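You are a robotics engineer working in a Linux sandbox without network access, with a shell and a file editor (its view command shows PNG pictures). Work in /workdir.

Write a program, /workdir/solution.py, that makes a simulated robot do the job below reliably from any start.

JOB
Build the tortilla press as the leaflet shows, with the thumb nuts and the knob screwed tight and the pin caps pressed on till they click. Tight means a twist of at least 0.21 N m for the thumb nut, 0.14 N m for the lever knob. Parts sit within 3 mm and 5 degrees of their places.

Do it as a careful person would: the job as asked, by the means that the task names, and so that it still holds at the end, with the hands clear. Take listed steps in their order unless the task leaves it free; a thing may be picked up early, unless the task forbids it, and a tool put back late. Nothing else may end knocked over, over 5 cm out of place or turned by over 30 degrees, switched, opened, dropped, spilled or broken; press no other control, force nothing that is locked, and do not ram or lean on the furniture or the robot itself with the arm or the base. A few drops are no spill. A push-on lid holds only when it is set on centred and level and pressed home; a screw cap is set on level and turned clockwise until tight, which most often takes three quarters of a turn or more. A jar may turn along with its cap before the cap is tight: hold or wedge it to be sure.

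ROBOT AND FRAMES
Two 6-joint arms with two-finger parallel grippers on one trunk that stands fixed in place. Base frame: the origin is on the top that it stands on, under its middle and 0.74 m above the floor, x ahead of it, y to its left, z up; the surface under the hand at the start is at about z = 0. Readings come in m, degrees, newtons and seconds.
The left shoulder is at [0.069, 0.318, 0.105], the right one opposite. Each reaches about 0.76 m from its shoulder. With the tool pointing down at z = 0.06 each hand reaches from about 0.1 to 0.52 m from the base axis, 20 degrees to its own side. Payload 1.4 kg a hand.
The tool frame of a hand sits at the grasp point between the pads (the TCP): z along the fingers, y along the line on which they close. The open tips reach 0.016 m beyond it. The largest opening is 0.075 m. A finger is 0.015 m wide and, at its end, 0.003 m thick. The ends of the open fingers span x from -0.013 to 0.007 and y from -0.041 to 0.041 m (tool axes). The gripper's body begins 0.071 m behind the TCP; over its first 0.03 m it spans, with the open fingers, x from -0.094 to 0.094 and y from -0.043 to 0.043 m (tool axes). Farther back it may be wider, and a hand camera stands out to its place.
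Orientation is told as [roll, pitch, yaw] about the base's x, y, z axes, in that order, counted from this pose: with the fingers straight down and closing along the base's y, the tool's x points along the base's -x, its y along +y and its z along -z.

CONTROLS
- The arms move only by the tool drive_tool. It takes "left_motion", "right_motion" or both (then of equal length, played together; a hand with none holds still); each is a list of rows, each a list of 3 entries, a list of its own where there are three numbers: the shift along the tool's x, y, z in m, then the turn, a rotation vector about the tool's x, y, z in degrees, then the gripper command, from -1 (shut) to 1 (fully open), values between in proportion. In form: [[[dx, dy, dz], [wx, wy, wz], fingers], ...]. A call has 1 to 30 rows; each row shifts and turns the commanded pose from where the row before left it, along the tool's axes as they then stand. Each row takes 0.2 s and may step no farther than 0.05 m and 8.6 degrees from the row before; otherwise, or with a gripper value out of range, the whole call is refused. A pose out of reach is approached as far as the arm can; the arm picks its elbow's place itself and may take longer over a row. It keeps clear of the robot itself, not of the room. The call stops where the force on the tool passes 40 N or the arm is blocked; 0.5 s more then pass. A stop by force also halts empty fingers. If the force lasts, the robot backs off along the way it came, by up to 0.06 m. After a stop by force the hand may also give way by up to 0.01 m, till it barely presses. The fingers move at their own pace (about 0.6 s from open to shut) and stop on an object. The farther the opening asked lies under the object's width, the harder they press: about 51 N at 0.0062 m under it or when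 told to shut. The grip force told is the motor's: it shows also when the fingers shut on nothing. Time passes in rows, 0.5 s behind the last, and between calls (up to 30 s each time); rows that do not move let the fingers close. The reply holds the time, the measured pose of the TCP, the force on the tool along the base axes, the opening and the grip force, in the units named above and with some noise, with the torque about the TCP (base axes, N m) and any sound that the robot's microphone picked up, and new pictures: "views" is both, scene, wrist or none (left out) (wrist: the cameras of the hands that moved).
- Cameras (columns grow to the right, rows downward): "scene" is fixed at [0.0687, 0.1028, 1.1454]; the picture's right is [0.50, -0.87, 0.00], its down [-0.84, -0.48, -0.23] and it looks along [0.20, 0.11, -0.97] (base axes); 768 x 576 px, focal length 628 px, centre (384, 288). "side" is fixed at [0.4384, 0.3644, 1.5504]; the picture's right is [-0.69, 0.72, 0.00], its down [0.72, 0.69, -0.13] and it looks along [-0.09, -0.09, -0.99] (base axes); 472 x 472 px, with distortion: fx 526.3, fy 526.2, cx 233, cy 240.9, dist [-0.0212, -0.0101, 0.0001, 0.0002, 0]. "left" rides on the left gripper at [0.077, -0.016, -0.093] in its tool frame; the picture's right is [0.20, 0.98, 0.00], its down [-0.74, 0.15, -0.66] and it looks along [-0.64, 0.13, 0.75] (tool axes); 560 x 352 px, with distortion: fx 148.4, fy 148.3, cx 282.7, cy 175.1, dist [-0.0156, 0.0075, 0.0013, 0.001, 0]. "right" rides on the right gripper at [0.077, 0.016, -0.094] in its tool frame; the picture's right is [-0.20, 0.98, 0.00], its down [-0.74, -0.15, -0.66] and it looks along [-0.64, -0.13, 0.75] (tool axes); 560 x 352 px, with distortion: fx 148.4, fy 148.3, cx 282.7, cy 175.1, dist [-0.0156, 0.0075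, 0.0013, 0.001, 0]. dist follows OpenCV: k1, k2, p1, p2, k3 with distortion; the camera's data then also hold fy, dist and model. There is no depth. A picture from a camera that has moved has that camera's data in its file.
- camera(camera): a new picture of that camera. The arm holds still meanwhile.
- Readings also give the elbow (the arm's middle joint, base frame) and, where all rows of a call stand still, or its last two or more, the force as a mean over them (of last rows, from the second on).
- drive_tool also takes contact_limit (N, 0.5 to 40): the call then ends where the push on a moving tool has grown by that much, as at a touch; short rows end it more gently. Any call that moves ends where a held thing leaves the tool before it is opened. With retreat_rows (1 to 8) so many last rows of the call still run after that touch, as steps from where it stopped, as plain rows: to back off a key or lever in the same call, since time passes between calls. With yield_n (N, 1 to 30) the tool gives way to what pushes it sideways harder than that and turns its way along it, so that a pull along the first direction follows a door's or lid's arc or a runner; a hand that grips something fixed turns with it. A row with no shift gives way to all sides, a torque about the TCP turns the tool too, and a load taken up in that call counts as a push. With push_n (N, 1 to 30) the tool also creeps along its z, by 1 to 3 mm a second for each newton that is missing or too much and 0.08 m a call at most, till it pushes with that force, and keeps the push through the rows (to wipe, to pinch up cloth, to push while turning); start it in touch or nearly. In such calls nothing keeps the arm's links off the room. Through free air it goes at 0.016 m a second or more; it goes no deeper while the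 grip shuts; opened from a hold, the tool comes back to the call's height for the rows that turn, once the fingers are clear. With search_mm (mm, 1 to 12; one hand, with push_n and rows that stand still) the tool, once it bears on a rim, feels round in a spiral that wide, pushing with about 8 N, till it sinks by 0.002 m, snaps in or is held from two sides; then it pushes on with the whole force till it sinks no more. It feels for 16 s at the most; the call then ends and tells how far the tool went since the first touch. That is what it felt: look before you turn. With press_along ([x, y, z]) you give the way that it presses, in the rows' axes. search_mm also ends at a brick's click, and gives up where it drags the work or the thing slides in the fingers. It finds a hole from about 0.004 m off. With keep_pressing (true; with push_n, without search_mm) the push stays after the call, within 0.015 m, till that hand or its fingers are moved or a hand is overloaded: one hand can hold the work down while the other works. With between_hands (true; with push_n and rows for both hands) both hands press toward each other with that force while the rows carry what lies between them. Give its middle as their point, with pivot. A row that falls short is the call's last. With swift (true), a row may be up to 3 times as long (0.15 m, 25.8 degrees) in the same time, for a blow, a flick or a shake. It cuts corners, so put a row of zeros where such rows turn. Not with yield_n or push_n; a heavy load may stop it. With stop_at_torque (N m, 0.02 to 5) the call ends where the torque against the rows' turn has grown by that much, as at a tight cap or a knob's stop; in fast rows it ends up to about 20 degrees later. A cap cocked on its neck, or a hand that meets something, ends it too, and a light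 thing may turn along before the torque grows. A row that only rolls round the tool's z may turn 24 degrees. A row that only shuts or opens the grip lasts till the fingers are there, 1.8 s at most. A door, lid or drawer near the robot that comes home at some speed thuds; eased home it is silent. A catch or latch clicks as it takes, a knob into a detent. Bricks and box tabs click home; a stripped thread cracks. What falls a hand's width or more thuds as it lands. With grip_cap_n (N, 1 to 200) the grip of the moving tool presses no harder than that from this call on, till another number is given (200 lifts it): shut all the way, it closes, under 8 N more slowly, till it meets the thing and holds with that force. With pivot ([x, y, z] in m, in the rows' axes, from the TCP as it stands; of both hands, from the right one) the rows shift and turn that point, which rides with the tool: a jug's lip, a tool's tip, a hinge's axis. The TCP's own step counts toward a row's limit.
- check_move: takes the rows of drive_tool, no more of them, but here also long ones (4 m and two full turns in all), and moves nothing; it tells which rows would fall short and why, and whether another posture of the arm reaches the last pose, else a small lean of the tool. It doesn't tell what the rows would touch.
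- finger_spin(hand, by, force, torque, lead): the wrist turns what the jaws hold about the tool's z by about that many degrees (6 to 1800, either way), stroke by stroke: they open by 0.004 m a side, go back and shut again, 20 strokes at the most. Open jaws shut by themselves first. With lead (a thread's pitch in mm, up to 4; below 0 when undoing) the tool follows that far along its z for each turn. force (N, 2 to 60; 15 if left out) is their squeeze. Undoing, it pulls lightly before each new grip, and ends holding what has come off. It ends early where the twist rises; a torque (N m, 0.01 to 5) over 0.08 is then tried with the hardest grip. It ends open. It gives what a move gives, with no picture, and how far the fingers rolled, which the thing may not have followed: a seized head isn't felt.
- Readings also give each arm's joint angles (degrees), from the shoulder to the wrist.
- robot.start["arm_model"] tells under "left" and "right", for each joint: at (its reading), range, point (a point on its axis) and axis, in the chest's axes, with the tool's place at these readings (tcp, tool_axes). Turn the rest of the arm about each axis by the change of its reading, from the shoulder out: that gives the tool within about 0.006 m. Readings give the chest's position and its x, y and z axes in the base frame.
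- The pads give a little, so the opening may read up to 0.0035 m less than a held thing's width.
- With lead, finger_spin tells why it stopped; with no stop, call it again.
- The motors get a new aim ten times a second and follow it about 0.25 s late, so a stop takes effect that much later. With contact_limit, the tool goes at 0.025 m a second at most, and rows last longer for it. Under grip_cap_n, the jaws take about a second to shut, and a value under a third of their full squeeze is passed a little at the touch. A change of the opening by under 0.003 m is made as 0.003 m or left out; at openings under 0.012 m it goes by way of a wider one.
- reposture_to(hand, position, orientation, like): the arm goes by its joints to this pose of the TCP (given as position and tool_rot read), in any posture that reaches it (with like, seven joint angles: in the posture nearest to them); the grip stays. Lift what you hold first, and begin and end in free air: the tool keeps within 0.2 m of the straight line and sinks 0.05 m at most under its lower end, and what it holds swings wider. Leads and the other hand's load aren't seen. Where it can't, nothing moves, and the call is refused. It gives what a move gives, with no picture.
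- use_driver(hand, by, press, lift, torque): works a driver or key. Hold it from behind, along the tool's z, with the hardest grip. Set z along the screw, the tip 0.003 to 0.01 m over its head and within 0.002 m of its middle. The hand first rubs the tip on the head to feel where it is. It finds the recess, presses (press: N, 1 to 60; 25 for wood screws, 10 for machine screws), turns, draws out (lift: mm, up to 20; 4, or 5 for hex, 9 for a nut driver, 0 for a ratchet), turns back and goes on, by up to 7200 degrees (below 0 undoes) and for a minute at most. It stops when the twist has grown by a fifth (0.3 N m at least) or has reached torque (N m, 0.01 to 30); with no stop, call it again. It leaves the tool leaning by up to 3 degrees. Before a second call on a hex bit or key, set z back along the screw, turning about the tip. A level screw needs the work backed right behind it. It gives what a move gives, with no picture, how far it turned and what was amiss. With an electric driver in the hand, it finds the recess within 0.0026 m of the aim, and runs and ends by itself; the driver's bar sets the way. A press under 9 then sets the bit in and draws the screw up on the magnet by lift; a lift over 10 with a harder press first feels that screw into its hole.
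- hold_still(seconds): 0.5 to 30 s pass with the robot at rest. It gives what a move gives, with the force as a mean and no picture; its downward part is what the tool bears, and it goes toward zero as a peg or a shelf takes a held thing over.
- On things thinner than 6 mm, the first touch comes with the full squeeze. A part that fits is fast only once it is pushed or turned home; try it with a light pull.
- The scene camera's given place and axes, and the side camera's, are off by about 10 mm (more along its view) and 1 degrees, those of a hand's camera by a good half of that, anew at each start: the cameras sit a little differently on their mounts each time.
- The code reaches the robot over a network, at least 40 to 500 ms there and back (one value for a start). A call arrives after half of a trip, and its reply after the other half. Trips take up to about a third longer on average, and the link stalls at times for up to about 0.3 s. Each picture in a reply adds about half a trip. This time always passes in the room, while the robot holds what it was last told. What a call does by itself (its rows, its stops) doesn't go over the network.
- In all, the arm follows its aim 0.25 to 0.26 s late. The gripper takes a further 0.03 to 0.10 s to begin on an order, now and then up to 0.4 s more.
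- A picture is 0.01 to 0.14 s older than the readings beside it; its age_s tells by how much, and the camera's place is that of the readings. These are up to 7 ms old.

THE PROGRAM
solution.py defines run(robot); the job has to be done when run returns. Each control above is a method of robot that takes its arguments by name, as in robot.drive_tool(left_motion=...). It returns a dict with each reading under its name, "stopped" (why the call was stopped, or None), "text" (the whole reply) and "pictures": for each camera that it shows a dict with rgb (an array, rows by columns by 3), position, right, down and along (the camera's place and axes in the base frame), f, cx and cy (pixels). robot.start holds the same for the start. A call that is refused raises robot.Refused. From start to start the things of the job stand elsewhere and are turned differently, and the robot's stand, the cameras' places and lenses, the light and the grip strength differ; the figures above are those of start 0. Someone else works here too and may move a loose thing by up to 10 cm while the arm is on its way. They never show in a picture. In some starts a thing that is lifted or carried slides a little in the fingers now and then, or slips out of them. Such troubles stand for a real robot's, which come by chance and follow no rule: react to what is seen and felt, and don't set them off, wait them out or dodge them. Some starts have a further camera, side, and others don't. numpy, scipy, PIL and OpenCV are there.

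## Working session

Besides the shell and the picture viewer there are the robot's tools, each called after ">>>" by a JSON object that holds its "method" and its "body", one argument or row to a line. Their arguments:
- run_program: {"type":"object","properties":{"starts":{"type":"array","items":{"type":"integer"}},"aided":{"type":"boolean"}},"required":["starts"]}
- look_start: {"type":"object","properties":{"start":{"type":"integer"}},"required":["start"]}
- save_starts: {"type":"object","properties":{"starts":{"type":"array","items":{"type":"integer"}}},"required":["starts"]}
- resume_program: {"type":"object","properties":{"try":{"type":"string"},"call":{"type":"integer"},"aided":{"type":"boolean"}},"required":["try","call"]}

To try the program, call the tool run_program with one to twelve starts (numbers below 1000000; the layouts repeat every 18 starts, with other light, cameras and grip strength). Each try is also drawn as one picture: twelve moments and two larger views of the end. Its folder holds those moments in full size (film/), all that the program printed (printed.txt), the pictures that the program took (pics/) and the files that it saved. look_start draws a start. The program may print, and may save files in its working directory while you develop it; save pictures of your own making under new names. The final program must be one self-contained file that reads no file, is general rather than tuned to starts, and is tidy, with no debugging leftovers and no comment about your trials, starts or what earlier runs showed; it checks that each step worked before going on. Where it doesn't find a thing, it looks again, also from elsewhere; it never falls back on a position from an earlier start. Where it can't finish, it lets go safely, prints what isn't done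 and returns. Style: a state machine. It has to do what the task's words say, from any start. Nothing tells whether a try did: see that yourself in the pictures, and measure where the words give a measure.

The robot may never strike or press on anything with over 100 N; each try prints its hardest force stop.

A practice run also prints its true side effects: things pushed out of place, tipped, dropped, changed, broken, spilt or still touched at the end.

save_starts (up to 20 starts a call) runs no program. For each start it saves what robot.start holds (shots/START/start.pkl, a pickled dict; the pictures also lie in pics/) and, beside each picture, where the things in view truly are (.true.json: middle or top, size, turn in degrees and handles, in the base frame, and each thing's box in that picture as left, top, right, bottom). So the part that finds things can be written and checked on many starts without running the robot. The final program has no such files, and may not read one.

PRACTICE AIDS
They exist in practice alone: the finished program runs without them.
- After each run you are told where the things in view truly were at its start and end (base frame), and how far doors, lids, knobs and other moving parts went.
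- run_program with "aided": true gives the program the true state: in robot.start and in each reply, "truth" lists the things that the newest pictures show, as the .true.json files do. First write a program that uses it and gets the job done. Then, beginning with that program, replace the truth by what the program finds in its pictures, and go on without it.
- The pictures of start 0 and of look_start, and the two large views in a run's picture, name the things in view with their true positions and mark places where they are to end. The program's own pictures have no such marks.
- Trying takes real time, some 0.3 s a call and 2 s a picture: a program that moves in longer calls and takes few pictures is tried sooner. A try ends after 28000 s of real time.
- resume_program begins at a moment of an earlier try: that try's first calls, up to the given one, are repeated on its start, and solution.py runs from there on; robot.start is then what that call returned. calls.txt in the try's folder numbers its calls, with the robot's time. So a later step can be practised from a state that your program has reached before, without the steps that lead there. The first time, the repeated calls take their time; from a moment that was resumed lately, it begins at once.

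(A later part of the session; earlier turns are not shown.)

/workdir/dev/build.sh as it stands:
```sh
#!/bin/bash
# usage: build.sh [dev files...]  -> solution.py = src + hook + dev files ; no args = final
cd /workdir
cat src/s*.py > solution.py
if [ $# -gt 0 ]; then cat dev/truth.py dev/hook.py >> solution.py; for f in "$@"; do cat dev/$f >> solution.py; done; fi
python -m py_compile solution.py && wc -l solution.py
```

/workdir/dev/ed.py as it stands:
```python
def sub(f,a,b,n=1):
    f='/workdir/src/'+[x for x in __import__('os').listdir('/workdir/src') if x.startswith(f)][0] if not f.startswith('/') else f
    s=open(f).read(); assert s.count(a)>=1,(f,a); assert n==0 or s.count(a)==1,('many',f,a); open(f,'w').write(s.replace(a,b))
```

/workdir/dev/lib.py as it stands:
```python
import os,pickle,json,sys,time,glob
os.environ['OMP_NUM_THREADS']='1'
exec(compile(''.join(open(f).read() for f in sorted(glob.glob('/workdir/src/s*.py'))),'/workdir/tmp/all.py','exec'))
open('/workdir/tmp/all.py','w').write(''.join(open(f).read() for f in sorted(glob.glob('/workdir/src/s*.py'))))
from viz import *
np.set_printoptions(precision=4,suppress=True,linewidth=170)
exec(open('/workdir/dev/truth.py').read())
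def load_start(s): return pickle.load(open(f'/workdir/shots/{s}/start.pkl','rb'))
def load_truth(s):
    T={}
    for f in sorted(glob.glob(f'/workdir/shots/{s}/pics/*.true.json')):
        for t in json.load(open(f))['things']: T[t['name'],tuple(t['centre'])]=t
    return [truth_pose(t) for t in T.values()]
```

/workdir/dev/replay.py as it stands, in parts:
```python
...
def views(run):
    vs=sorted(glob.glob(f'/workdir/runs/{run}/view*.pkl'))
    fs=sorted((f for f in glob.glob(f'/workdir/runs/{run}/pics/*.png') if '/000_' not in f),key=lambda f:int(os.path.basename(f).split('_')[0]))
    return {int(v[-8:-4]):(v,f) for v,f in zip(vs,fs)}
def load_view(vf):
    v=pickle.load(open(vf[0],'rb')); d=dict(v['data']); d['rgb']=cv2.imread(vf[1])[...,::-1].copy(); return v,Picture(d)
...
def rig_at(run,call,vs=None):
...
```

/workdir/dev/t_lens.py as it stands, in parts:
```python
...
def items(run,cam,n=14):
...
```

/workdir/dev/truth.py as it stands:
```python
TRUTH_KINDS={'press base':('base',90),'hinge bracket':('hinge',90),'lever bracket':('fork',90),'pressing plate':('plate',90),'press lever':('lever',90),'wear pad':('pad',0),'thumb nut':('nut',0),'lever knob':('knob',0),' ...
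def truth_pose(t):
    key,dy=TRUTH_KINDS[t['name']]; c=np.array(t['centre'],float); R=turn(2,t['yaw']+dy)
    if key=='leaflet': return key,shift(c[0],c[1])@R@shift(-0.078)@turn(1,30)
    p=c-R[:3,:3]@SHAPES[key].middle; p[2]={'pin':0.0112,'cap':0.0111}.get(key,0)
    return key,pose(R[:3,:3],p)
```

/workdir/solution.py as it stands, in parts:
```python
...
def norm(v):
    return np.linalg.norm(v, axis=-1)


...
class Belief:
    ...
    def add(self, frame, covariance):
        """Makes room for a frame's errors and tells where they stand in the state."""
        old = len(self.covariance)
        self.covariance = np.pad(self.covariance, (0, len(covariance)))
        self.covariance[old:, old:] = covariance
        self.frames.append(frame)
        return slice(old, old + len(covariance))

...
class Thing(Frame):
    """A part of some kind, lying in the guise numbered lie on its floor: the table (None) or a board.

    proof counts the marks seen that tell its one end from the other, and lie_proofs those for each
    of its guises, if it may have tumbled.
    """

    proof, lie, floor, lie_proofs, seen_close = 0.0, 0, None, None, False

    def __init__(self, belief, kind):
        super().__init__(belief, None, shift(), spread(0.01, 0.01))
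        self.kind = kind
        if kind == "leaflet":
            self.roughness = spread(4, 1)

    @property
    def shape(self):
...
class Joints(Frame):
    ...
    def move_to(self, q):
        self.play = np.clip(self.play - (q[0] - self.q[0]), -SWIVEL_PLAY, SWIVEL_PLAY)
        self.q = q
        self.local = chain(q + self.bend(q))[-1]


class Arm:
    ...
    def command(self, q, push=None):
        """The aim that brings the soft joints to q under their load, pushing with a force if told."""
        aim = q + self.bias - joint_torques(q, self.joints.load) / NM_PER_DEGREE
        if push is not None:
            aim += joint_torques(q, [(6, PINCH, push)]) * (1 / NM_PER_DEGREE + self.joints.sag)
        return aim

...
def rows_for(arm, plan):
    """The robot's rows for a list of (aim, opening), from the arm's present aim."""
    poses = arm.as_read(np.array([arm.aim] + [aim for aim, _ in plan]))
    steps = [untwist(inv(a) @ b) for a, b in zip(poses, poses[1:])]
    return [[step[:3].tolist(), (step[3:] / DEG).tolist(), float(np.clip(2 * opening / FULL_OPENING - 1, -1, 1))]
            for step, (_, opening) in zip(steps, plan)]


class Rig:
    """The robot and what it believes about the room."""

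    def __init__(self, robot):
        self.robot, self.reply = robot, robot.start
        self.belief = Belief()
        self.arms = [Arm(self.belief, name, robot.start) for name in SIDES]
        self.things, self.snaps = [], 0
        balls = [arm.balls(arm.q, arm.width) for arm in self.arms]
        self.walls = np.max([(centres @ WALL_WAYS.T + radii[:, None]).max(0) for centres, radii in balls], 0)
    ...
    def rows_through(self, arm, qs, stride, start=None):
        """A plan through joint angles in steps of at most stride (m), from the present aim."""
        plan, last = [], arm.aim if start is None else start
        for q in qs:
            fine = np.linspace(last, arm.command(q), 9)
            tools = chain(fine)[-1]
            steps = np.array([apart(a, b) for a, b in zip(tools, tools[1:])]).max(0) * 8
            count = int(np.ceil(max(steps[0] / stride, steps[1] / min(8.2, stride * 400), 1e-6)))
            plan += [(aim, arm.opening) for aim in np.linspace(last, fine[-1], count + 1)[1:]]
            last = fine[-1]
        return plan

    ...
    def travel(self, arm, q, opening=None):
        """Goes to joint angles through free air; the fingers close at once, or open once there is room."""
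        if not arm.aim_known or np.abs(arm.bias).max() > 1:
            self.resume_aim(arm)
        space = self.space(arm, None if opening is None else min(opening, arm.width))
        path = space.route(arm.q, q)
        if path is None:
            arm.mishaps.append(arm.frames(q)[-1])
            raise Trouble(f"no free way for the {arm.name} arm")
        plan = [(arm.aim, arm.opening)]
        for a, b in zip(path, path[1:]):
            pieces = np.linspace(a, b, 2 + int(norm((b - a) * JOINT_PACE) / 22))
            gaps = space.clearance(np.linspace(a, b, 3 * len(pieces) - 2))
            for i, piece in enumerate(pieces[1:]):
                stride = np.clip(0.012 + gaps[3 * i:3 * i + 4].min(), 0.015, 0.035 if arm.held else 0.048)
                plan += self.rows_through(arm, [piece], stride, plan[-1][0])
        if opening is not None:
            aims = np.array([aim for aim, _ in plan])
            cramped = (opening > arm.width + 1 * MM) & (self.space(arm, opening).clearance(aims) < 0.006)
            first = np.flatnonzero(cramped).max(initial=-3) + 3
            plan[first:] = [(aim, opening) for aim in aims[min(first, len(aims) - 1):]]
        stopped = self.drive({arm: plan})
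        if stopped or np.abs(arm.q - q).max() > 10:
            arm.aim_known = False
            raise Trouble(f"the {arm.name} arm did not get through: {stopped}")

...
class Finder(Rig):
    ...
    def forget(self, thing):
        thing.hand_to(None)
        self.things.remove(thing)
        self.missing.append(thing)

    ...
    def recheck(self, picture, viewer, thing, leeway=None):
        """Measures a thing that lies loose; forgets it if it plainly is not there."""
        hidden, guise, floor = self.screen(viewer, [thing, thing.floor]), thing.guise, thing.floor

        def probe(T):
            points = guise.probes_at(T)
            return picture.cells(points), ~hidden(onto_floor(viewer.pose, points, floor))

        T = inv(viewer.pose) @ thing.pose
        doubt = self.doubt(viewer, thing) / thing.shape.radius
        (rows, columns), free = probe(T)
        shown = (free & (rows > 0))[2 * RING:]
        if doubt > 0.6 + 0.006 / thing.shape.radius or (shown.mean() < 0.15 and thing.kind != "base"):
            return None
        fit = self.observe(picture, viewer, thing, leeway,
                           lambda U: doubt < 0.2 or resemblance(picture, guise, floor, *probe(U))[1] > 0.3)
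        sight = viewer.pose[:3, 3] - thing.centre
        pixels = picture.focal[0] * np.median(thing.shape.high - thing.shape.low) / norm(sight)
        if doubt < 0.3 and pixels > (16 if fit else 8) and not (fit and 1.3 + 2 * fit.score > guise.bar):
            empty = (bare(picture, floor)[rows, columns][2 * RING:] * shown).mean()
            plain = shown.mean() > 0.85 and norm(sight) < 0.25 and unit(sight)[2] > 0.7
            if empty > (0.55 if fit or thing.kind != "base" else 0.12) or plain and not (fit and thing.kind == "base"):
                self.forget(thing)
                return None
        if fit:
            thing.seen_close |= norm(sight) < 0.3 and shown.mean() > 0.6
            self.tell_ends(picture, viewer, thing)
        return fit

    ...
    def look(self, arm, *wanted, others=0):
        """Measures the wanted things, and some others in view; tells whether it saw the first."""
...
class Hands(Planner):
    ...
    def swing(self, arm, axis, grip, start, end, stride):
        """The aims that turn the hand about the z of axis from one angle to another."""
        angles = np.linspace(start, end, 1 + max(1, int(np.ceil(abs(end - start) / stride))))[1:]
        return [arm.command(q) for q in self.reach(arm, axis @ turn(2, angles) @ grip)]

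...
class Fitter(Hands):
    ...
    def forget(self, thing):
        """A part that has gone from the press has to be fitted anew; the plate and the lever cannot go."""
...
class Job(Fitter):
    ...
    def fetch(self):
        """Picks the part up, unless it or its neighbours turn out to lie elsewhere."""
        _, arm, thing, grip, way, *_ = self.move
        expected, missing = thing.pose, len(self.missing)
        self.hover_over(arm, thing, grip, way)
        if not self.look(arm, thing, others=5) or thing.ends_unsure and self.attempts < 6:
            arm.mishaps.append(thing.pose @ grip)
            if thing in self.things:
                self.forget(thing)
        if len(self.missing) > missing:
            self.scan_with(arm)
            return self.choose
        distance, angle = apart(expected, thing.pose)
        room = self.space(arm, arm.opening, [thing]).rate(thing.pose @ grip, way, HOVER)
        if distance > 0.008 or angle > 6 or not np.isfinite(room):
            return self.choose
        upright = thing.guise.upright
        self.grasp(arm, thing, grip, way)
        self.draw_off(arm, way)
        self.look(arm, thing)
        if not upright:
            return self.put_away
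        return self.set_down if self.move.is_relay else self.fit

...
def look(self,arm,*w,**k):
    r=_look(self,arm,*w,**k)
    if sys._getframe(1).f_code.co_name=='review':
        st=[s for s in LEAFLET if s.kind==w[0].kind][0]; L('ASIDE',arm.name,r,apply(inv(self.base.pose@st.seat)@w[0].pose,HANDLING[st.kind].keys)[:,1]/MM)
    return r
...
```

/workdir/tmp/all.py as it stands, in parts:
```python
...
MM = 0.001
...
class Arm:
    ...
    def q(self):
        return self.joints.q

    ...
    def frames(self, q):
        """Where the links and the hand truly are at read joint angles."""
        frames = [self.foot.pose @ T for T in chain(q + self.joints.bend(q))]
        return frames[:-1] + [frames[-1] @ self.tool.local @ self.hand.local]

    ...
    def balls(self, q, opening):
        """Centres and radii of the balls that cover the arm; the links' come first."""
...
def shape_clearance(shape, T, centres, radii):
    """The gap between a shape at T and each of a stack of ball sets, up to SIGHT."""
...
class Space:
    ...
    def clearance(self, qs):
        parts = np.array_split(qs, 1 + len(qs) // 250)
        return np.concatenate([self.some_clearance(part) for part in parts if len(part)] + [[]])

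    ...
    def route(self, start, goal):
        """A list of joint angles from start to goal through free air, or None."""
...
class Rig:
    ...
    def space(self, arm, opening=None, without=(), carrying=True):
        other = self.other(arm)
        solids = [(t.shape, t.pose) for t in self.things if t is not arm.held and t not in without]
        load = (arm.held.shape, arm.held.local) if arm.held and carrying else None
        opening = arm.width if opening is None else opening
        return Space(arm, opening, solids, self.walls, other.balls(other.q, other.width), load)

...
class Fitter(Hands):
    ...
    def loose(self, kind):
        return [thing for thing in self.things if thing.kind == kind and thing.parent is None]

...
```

```bash
cd /workdir/dev; export OMP_NUM_THREADS=1; cat t_s2.py | head -20; cat > t_knock.py <<'E'
from replay import *
np.set_printoptions(precision=1,suppress=True,linewidth=200)
run='056_start134'; vs=views(run)
job,v,p=rig_at(run,539,vs); v2,_=load_view(vs[543]); v1,_=load_view(vs[541])
arm=job.arms[1]; q0=arm.q.copy(); q1=v2['arms']['right'][0]; print(q0,q1,v1['arms']['right'][0])
job.walls=np.array([0.9,0.9,0.9])
sp=job.space(arm,0.036); path=sp.route(q0,q1); print(np.array(path))
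knob=job.loose('knob')[0]; caps=job.loose('cap')
for a,b in zip(path,path[1:]):
    qs=np.linspace(a,b,15)
    for w in (0.036,0.075):
        c,r=arm.balls(qs,w)
        print(w,'knob',shape_clearance(knob.shape,knob.pose,c,r)/MM)
        for cp in caps: print(w,'cap',cp.centre/MM,shape_clearance(cp.shape,cp.pose,c,r)/MM)
    print('all',sp.clearance(qs)/MM)
    print(arm.frames(qs)[-1][:,:3,3].T/MM)
E
time python t_knock.py
```

```text
from lib import *
class Fake:
    def __init__(s,st): s.start=st
    def camera(s,camera): return s.cur
    def check_move(s,**k): s.asked=getattr(s,'asked',0)+1; return {'text':'ok'}
def report(rig,truth,tag,t0,verbose=True):
    out=[]; used=set()
    b=[t for t in rig.things if t.kind=='base']; tb=[t for k,t in truth if k=='base'][0]
    for t in rig.things:
        if t.kind=='leaflet': out.append(f"leaflet@{((t.centre-tb[:3,3])/MM).round()[:2].astype(int).tolist()},{heading(t.pose):.0f},{np.degrees(np.arctan2(t.pose[0,2],t.pose[2,2])):.0f}"); continue
        d,i=min((norm(apply(T,t.shape.middle)-t.centre) if k==t.kind else 9,i) for i,(k,T) in enumerate(truth))
        per=180 if t.kind in('hinge','fork','pad','rest') else 360
        e=(heading(t.pose)-heading(truth[i][1])+per/2)%per-per/2 if t.kind not in('nut','knob') else 0
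        if d>0.045 or i in used: out.append(f'FALSE {t.kind}@{(t.centre[:2]/MM).round()}')
        elif abs(e)>12 or (verbose and t.kind in TWO_ENDED): out.append(f"{t.kind}:{e:.0f}/p{t.proof:.0f}")
        used.add(i)
    print(tag,f'{time.time()-t0:.0f}s','missing',' '.join(t.kind for t in rig.missing),'|',*out,'walls',(rig.walls/MM).round().astype(int).tolist(),'base y',round(tb[1,3]/MM),flush=True)
def see(rig,c,r):
    rig.robot.cur=r
    if c in SIDES: a=rig.arms[c=='right']; p=rig.wrist_picture(a); v=a.camera
[ 33.7  58.8 -53.5  58.8  27.  -37.9] [ 47.   29.7  -1.5  34.8  15.7 -23. ] [ 47.   29.7  -1.   34.8  15.6 -23.1]
[[ 33.7  58.8 -53.5  58.8  27.  -37.9]
 [ 42.3  37.7 -21.4  45.4  19.7 -27.9]
 [ 47.   29.7  -1.5  34.8  15.7 -23. ]]
0.036 knob [40. 40. 40. 40. 40. 40. 40. 40. 40. 40. 40. 40. 40. 40. 40.]
0.036 cap [360.1  83.2  11.3] [40. 40. 40. 40. 40. 40. 40. 40. 40. 40. 40. 40. 40. 40. 40.]
0.036 cap [510.6 133.8  11.1] [40. 40. 40. 40. 40. 40. 40. 40. 40. 40. 40. 40. 40. 40. 40.]
0.075 knob [40. 40. 40. 40. 40. 40. 40. 40. 40. 40. 40. 40. 40. 40. 40.]
0.075 cap [360.1  83.2  11.3] [40. 40. 40. 40. 40. 40. 40. 40. 40. 40. 40. 40. 40. 40. 40.]
0.075 cap [510.6 133.8  11.1] [40. 40. 40. 40. 40. 40. 40. 40. 40. 40. 40. 40. 40. 40. 40.]
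all [40. 40. 40. 40. 40. 40. 40. 40. 40. 40. 40. 40. 40. 40. 40.]
[[502.1 496.6 490.9 485.1 479.1 473.  466.7 460.4 453.8 447.2 440.4 433.6 426.6 419.6 412.4]
 [ 60.8  63.5  65.9  68.1  70.2  72.   73.7  75.1  76.4  77.4  78.2  78.9  79.3  79.5  79.5]
 [ 59.   61.3  63.6  65.7  67.8  69.8  71.6  73.4  75.   76.6  78.   79.2  80.4  81.4  82.4]]
0.036 knob [40.  40.  40.  38.8 36.  33.2 30.7 28.4 26.5 24.7 23.1 22.  21.5 21.2 21.5]
0.036 cap [360.1  83.2  11.3] [40.  40.  40.  38.4 35.3 32.4 29.8 27.4 24.9 22.5 20.  17.5 15.  13.2 12.7]
0.036 cap [510.6 133.8  11.1] [40. 40. 40. 40. 40. 40. 40. 40. 40. 40. 40. 40. 40. 40. 40.]
0.075 knob [40.  40.  40.  40.  40.  36.6 32.9 29.4 25.9 22.6 19.6 16.6 13.8 11.5  9.9]
0.075 cap [360.1  83.2  11.3] [40.  40.  39.4 36.9 34.5 32.1 29.7 27.3 25.4 24.1 23.6 23.8 24.7 26.4 28.6]
0.075 cap [510.6 133.8  11.1] [40. 40. 40. 40. 40. 40. 40. 40. 40. 40. 40. 40. 40. 40. 40.]
all [40.  40.  40.  38.4 35.3 32.4 29.8 27.4 24.9 22.5 20.  17.5 15.  13.2 12.7]
[[412.4 408.7 405.  401.2 397.3 393.5 389.6 385.7 381.7 377.7 373.7 369.6 365.5 361.4 357.3]
 [ 79.5  79.5  79.4  79.2  79.   78.7  78.3  77.8  77.2  76.6  75.8  75.   74.2  73.2  72.1]
 [ 82.4  80.   77.6  75.2  72.8  70.4  68.   65.6  63.1  60.7  58.2  55.7  53.2  50.7  48.2]]
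real	0m1.285s
user	0m1.018s
sys	0m0.121s
```

View /workdir/runs/056_start134/ov0543_560.jpg

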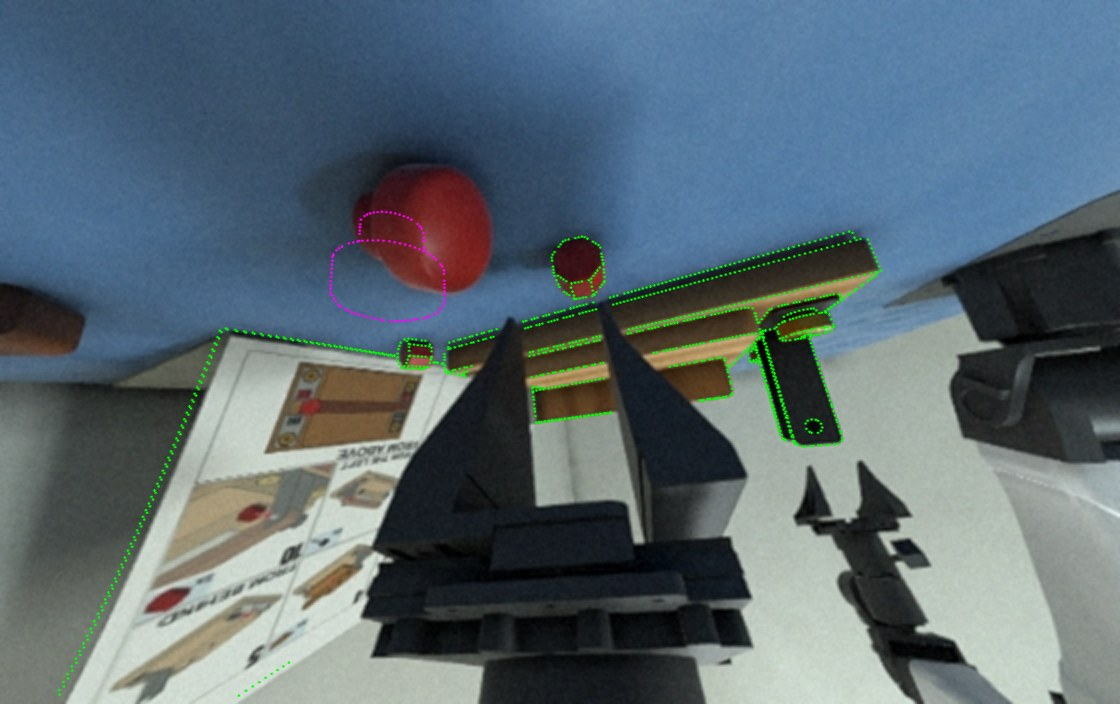

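```bash
cd /workdir; for r in runs/056_start* runs/055_start*; do grep -hE -B1 "crept ([5-9]|[1-9][0-9])\." $r/log.txt | grep -v "^--" | cut -c1-150 | sed "s|^|${r#runs/} |"; done | head -60; grep -h "picture .* crept" runs/056_start*/log.txt | wc -l
```

```text
056_start124 [356 1064s] drive_tool l n=4 p=[484.78  -3.04  95.34] lag=[ 3.14 -1.41  8.39] dq=[-0.09  0.72 -2.18  0.63  0.06 -0.08] F=[-4.7, 3.2, -0.8] M=[-0.05, -
056_start124 [357 1065s] picture left crept 9.9 
056_start126 [502 1015s] drive_tool r n=8 p=[472.46  37.55  30.17] lag=[-5.48 -2.69 -9.71] dq=[ 0.21  0.46  1.32  0.31 -0.48  0.53] F=[1.2, 1.8, -0.5] M=[-0.08, 0.
056_start126 [503 1016s] picture right crept 7.2 
056_start134 [540 1451s] drive_tool r n=7 p=[360.93  76.3   52.64] lag=[ 2.16  0.67 -2.22] dq=[-0.1   0.01  0.69 -1.32 -0.03 -0.34] F=[3.5, 2.5, -1.0] M=[0.03, 0.0
056_start134 [541 1452s] picture right crept 10.2 
2719
```

```bash
cd /workdir/dev; export OMP_NUM_THREADS=1; cp -r ../src ../tmp/src_058; python - <<'E'
from ed import *
sub('s08','''            count = int(np.ceil(max(steps[0] / stride, steps[1] / min(8.2, stride * 400), 1e-6)))
''','''            bend = np.abs(fine[-1] - last)[1:3].max()
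            count = int(np.ceil(max(steps[0] / stride, steps[1] / min(8.2, stride * 400), bend / 6, 1e-6)))
''')
sub('s08','''class Rig:
''','''def eased(plan):
    """The same plan with its first and last steps split, so that the soft arm does not swing."""
    aims, last = np.array([aim for aim, _ in plan]), len(plan) - 1
    times = np.r_[0, 0.35, 1:last, last - 0.4, last - 0.1, last]
    return [(aim, plan[0][1]) for aim in np.transpose([np.interp(times, range(last + 1), joint) for joint in aims.T])]


class Rig:
''')
sub('s08','''        if opening is not None:
            aims = np.array([aim for aim, _ in plan])
''','''        plan = eased(plan)
        if opening is not None:
            aims = np.array([aim for aim, _ in plan])
''')
sub('s04','''    of its guises, if it may have tumbled.
    """

    proof, lie, floor, lie_proofs, seen_close = 0.0, 0, None, None, False
''','''    of its guises, if it may have tumbled. losses counts how often it was not where it was believed.
    """

    proof, lie, floor, lie_proofs, seen_close, losses = 0.0, 0, None, None, False, 0
''')
sub('s09','''                self.forget(thing)
                return None
        if fit:
''','''                thing.losses += 1
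                if thing.losses > 2:
                    self.upset.add(thing.kind)
                self.forget(thing)
                return None
        if fit:
''')
sub('s12','''        if not self.look(arm, thing, others=5) or thing.ends_unsure and self.attempts < 6:
''','''        early = self.attempts < 6
        if not self.look(arm, thing, others=5 * early) or thing.ends_unsure and early:
''')
E
cd /workdir; bash dev/build.sh; awk 'length>120' solution.py | head; python -m pyflakes solution.py 2>&1 | head; cat > dev/t_ease.py <<'E'
from replay import *
np.set_printoptions(precision=1,suppress=True,linewidth=200)
run='056_start134'; vs=views(run)
job,v,p=rig_at(run,539,vs); v2,_=load_view(vs[543])
arm=job.arms[1]; q1=v2['arms']['right'][0]; arm.aim_known=True; arm.bias=np.zeros(6); arm.aim=arm.command(arm.q)
def drive(plans,**o):
    for a,p in plans.items():
        for r in rows_for(a,p): print(round(norm(np.array(r[0]))/MM,1),round(norm(np.array(r[1])),1),round(r[2],2),type(r[2]))
        a.joints.move_to(q1)
job.drive=drive
job.travel(arm,q1,0.036)
arm.aim=arm.command(arm.q); print('zero move'); job.travel(arm,q1,0.075)
E
cd dev; python t_ease.py; grep -c "FORGET" ../runs/056_start1*/log.txt; grep -h "FORGET" ../runs/055_start1*/log.txt ../runs/056_start1*/log.txt | awk '{print $4}' | sort | uniq -c
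```

```text
3112 solution.py
python3.13: No module named pyflakes
0.0 0.0 -0.04 <class 'float'>
5.2 0.3 -0.04 <class 'float'>
9.7 0.5 -0.04 <class 'float'>
15.2 0.7 -0.04 <class 'float'>
15.5 0.7 -0.04 <class 'float'>
15.8 0.7 -0.04 <class 'float'>
16.1 0.7 -0.04 <class 'float'>
16.4 0.6 -0.04 <class 'float'>
15.6 0.8 -0.04 <class 'float'>
16.2 0.8 -0.04 <class 'float'>
16.7 0.8 -0.04 <class 'float'>
10.3 0.5 -0.04 <class 'float'>
5.2 0.2 -0.04 <class 'float'>
1.7 0.1 -0.04 <class 'float'>
zero move
0.0 0.0 1.0 <class 'float'>
0.0 0.0 1.0 <class 'float'>
0.0 0.0 1.0 <class 'float'>
0.0 0.0 1.0 <class 'float'>
0.0 0.0 1.0 <class 'float'>
../runs/056_start124/log.txt:1
../runs/056_start125/log.txt:0
../runs/056_start126/log.txt:2
../runs/056_start127/log.txt:0
../runs/056_start128/log.txt:0
../runs/056_start129/log.txt:8
../runs/056_start130/log.txt:0
../runs/056_start131/log.txt:1
../runs/056_start132/log.txt:0
../runs/056_start133/log.txt:4
../runs/056_start134/log.txt:3
../runs/056_start135/log.txt:8
      3 cap
      7 hinge
      4 knob
      3 lever
     33 nut
      4 pin
```

```bash
cd /workdir; cp -r src tmp/src_059; grep -nE "DEV|open\(|pickle|truth" solution.py | head; head -30 solution.py
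```

```text
"""Builds the tortilla press with two arms.

The parts are found in the pictures by fitting edge models of them. One Kalman filter holds the
places of the parts together with the errors of the arms and cameras. A planner picks hands, grips
and paths, and a state machine goes through the leaflet's steps, checking each one.

Lengths are in m and angles in degrees, but the part drawings are in mm and twists hold radians.
"""
import copy
from collections import namedtuple
from contextlib import contextmanager, suppress
from dataclasses import dataclass, replace
from functools import cache, cached_property

import cv2
import numpy as np
from scipy.sparse.csgraph import dijkstra
from scipy.spatial import cKDTree
from scipy.spatial.distance import cdist
from scipy.spatial.transform import Rotation

MM = 0.001
DEG = np.pi / 180
X, Y, Z = np.eye(3)


class Trouble(Exception):
    """A step did not go as planned."""
```

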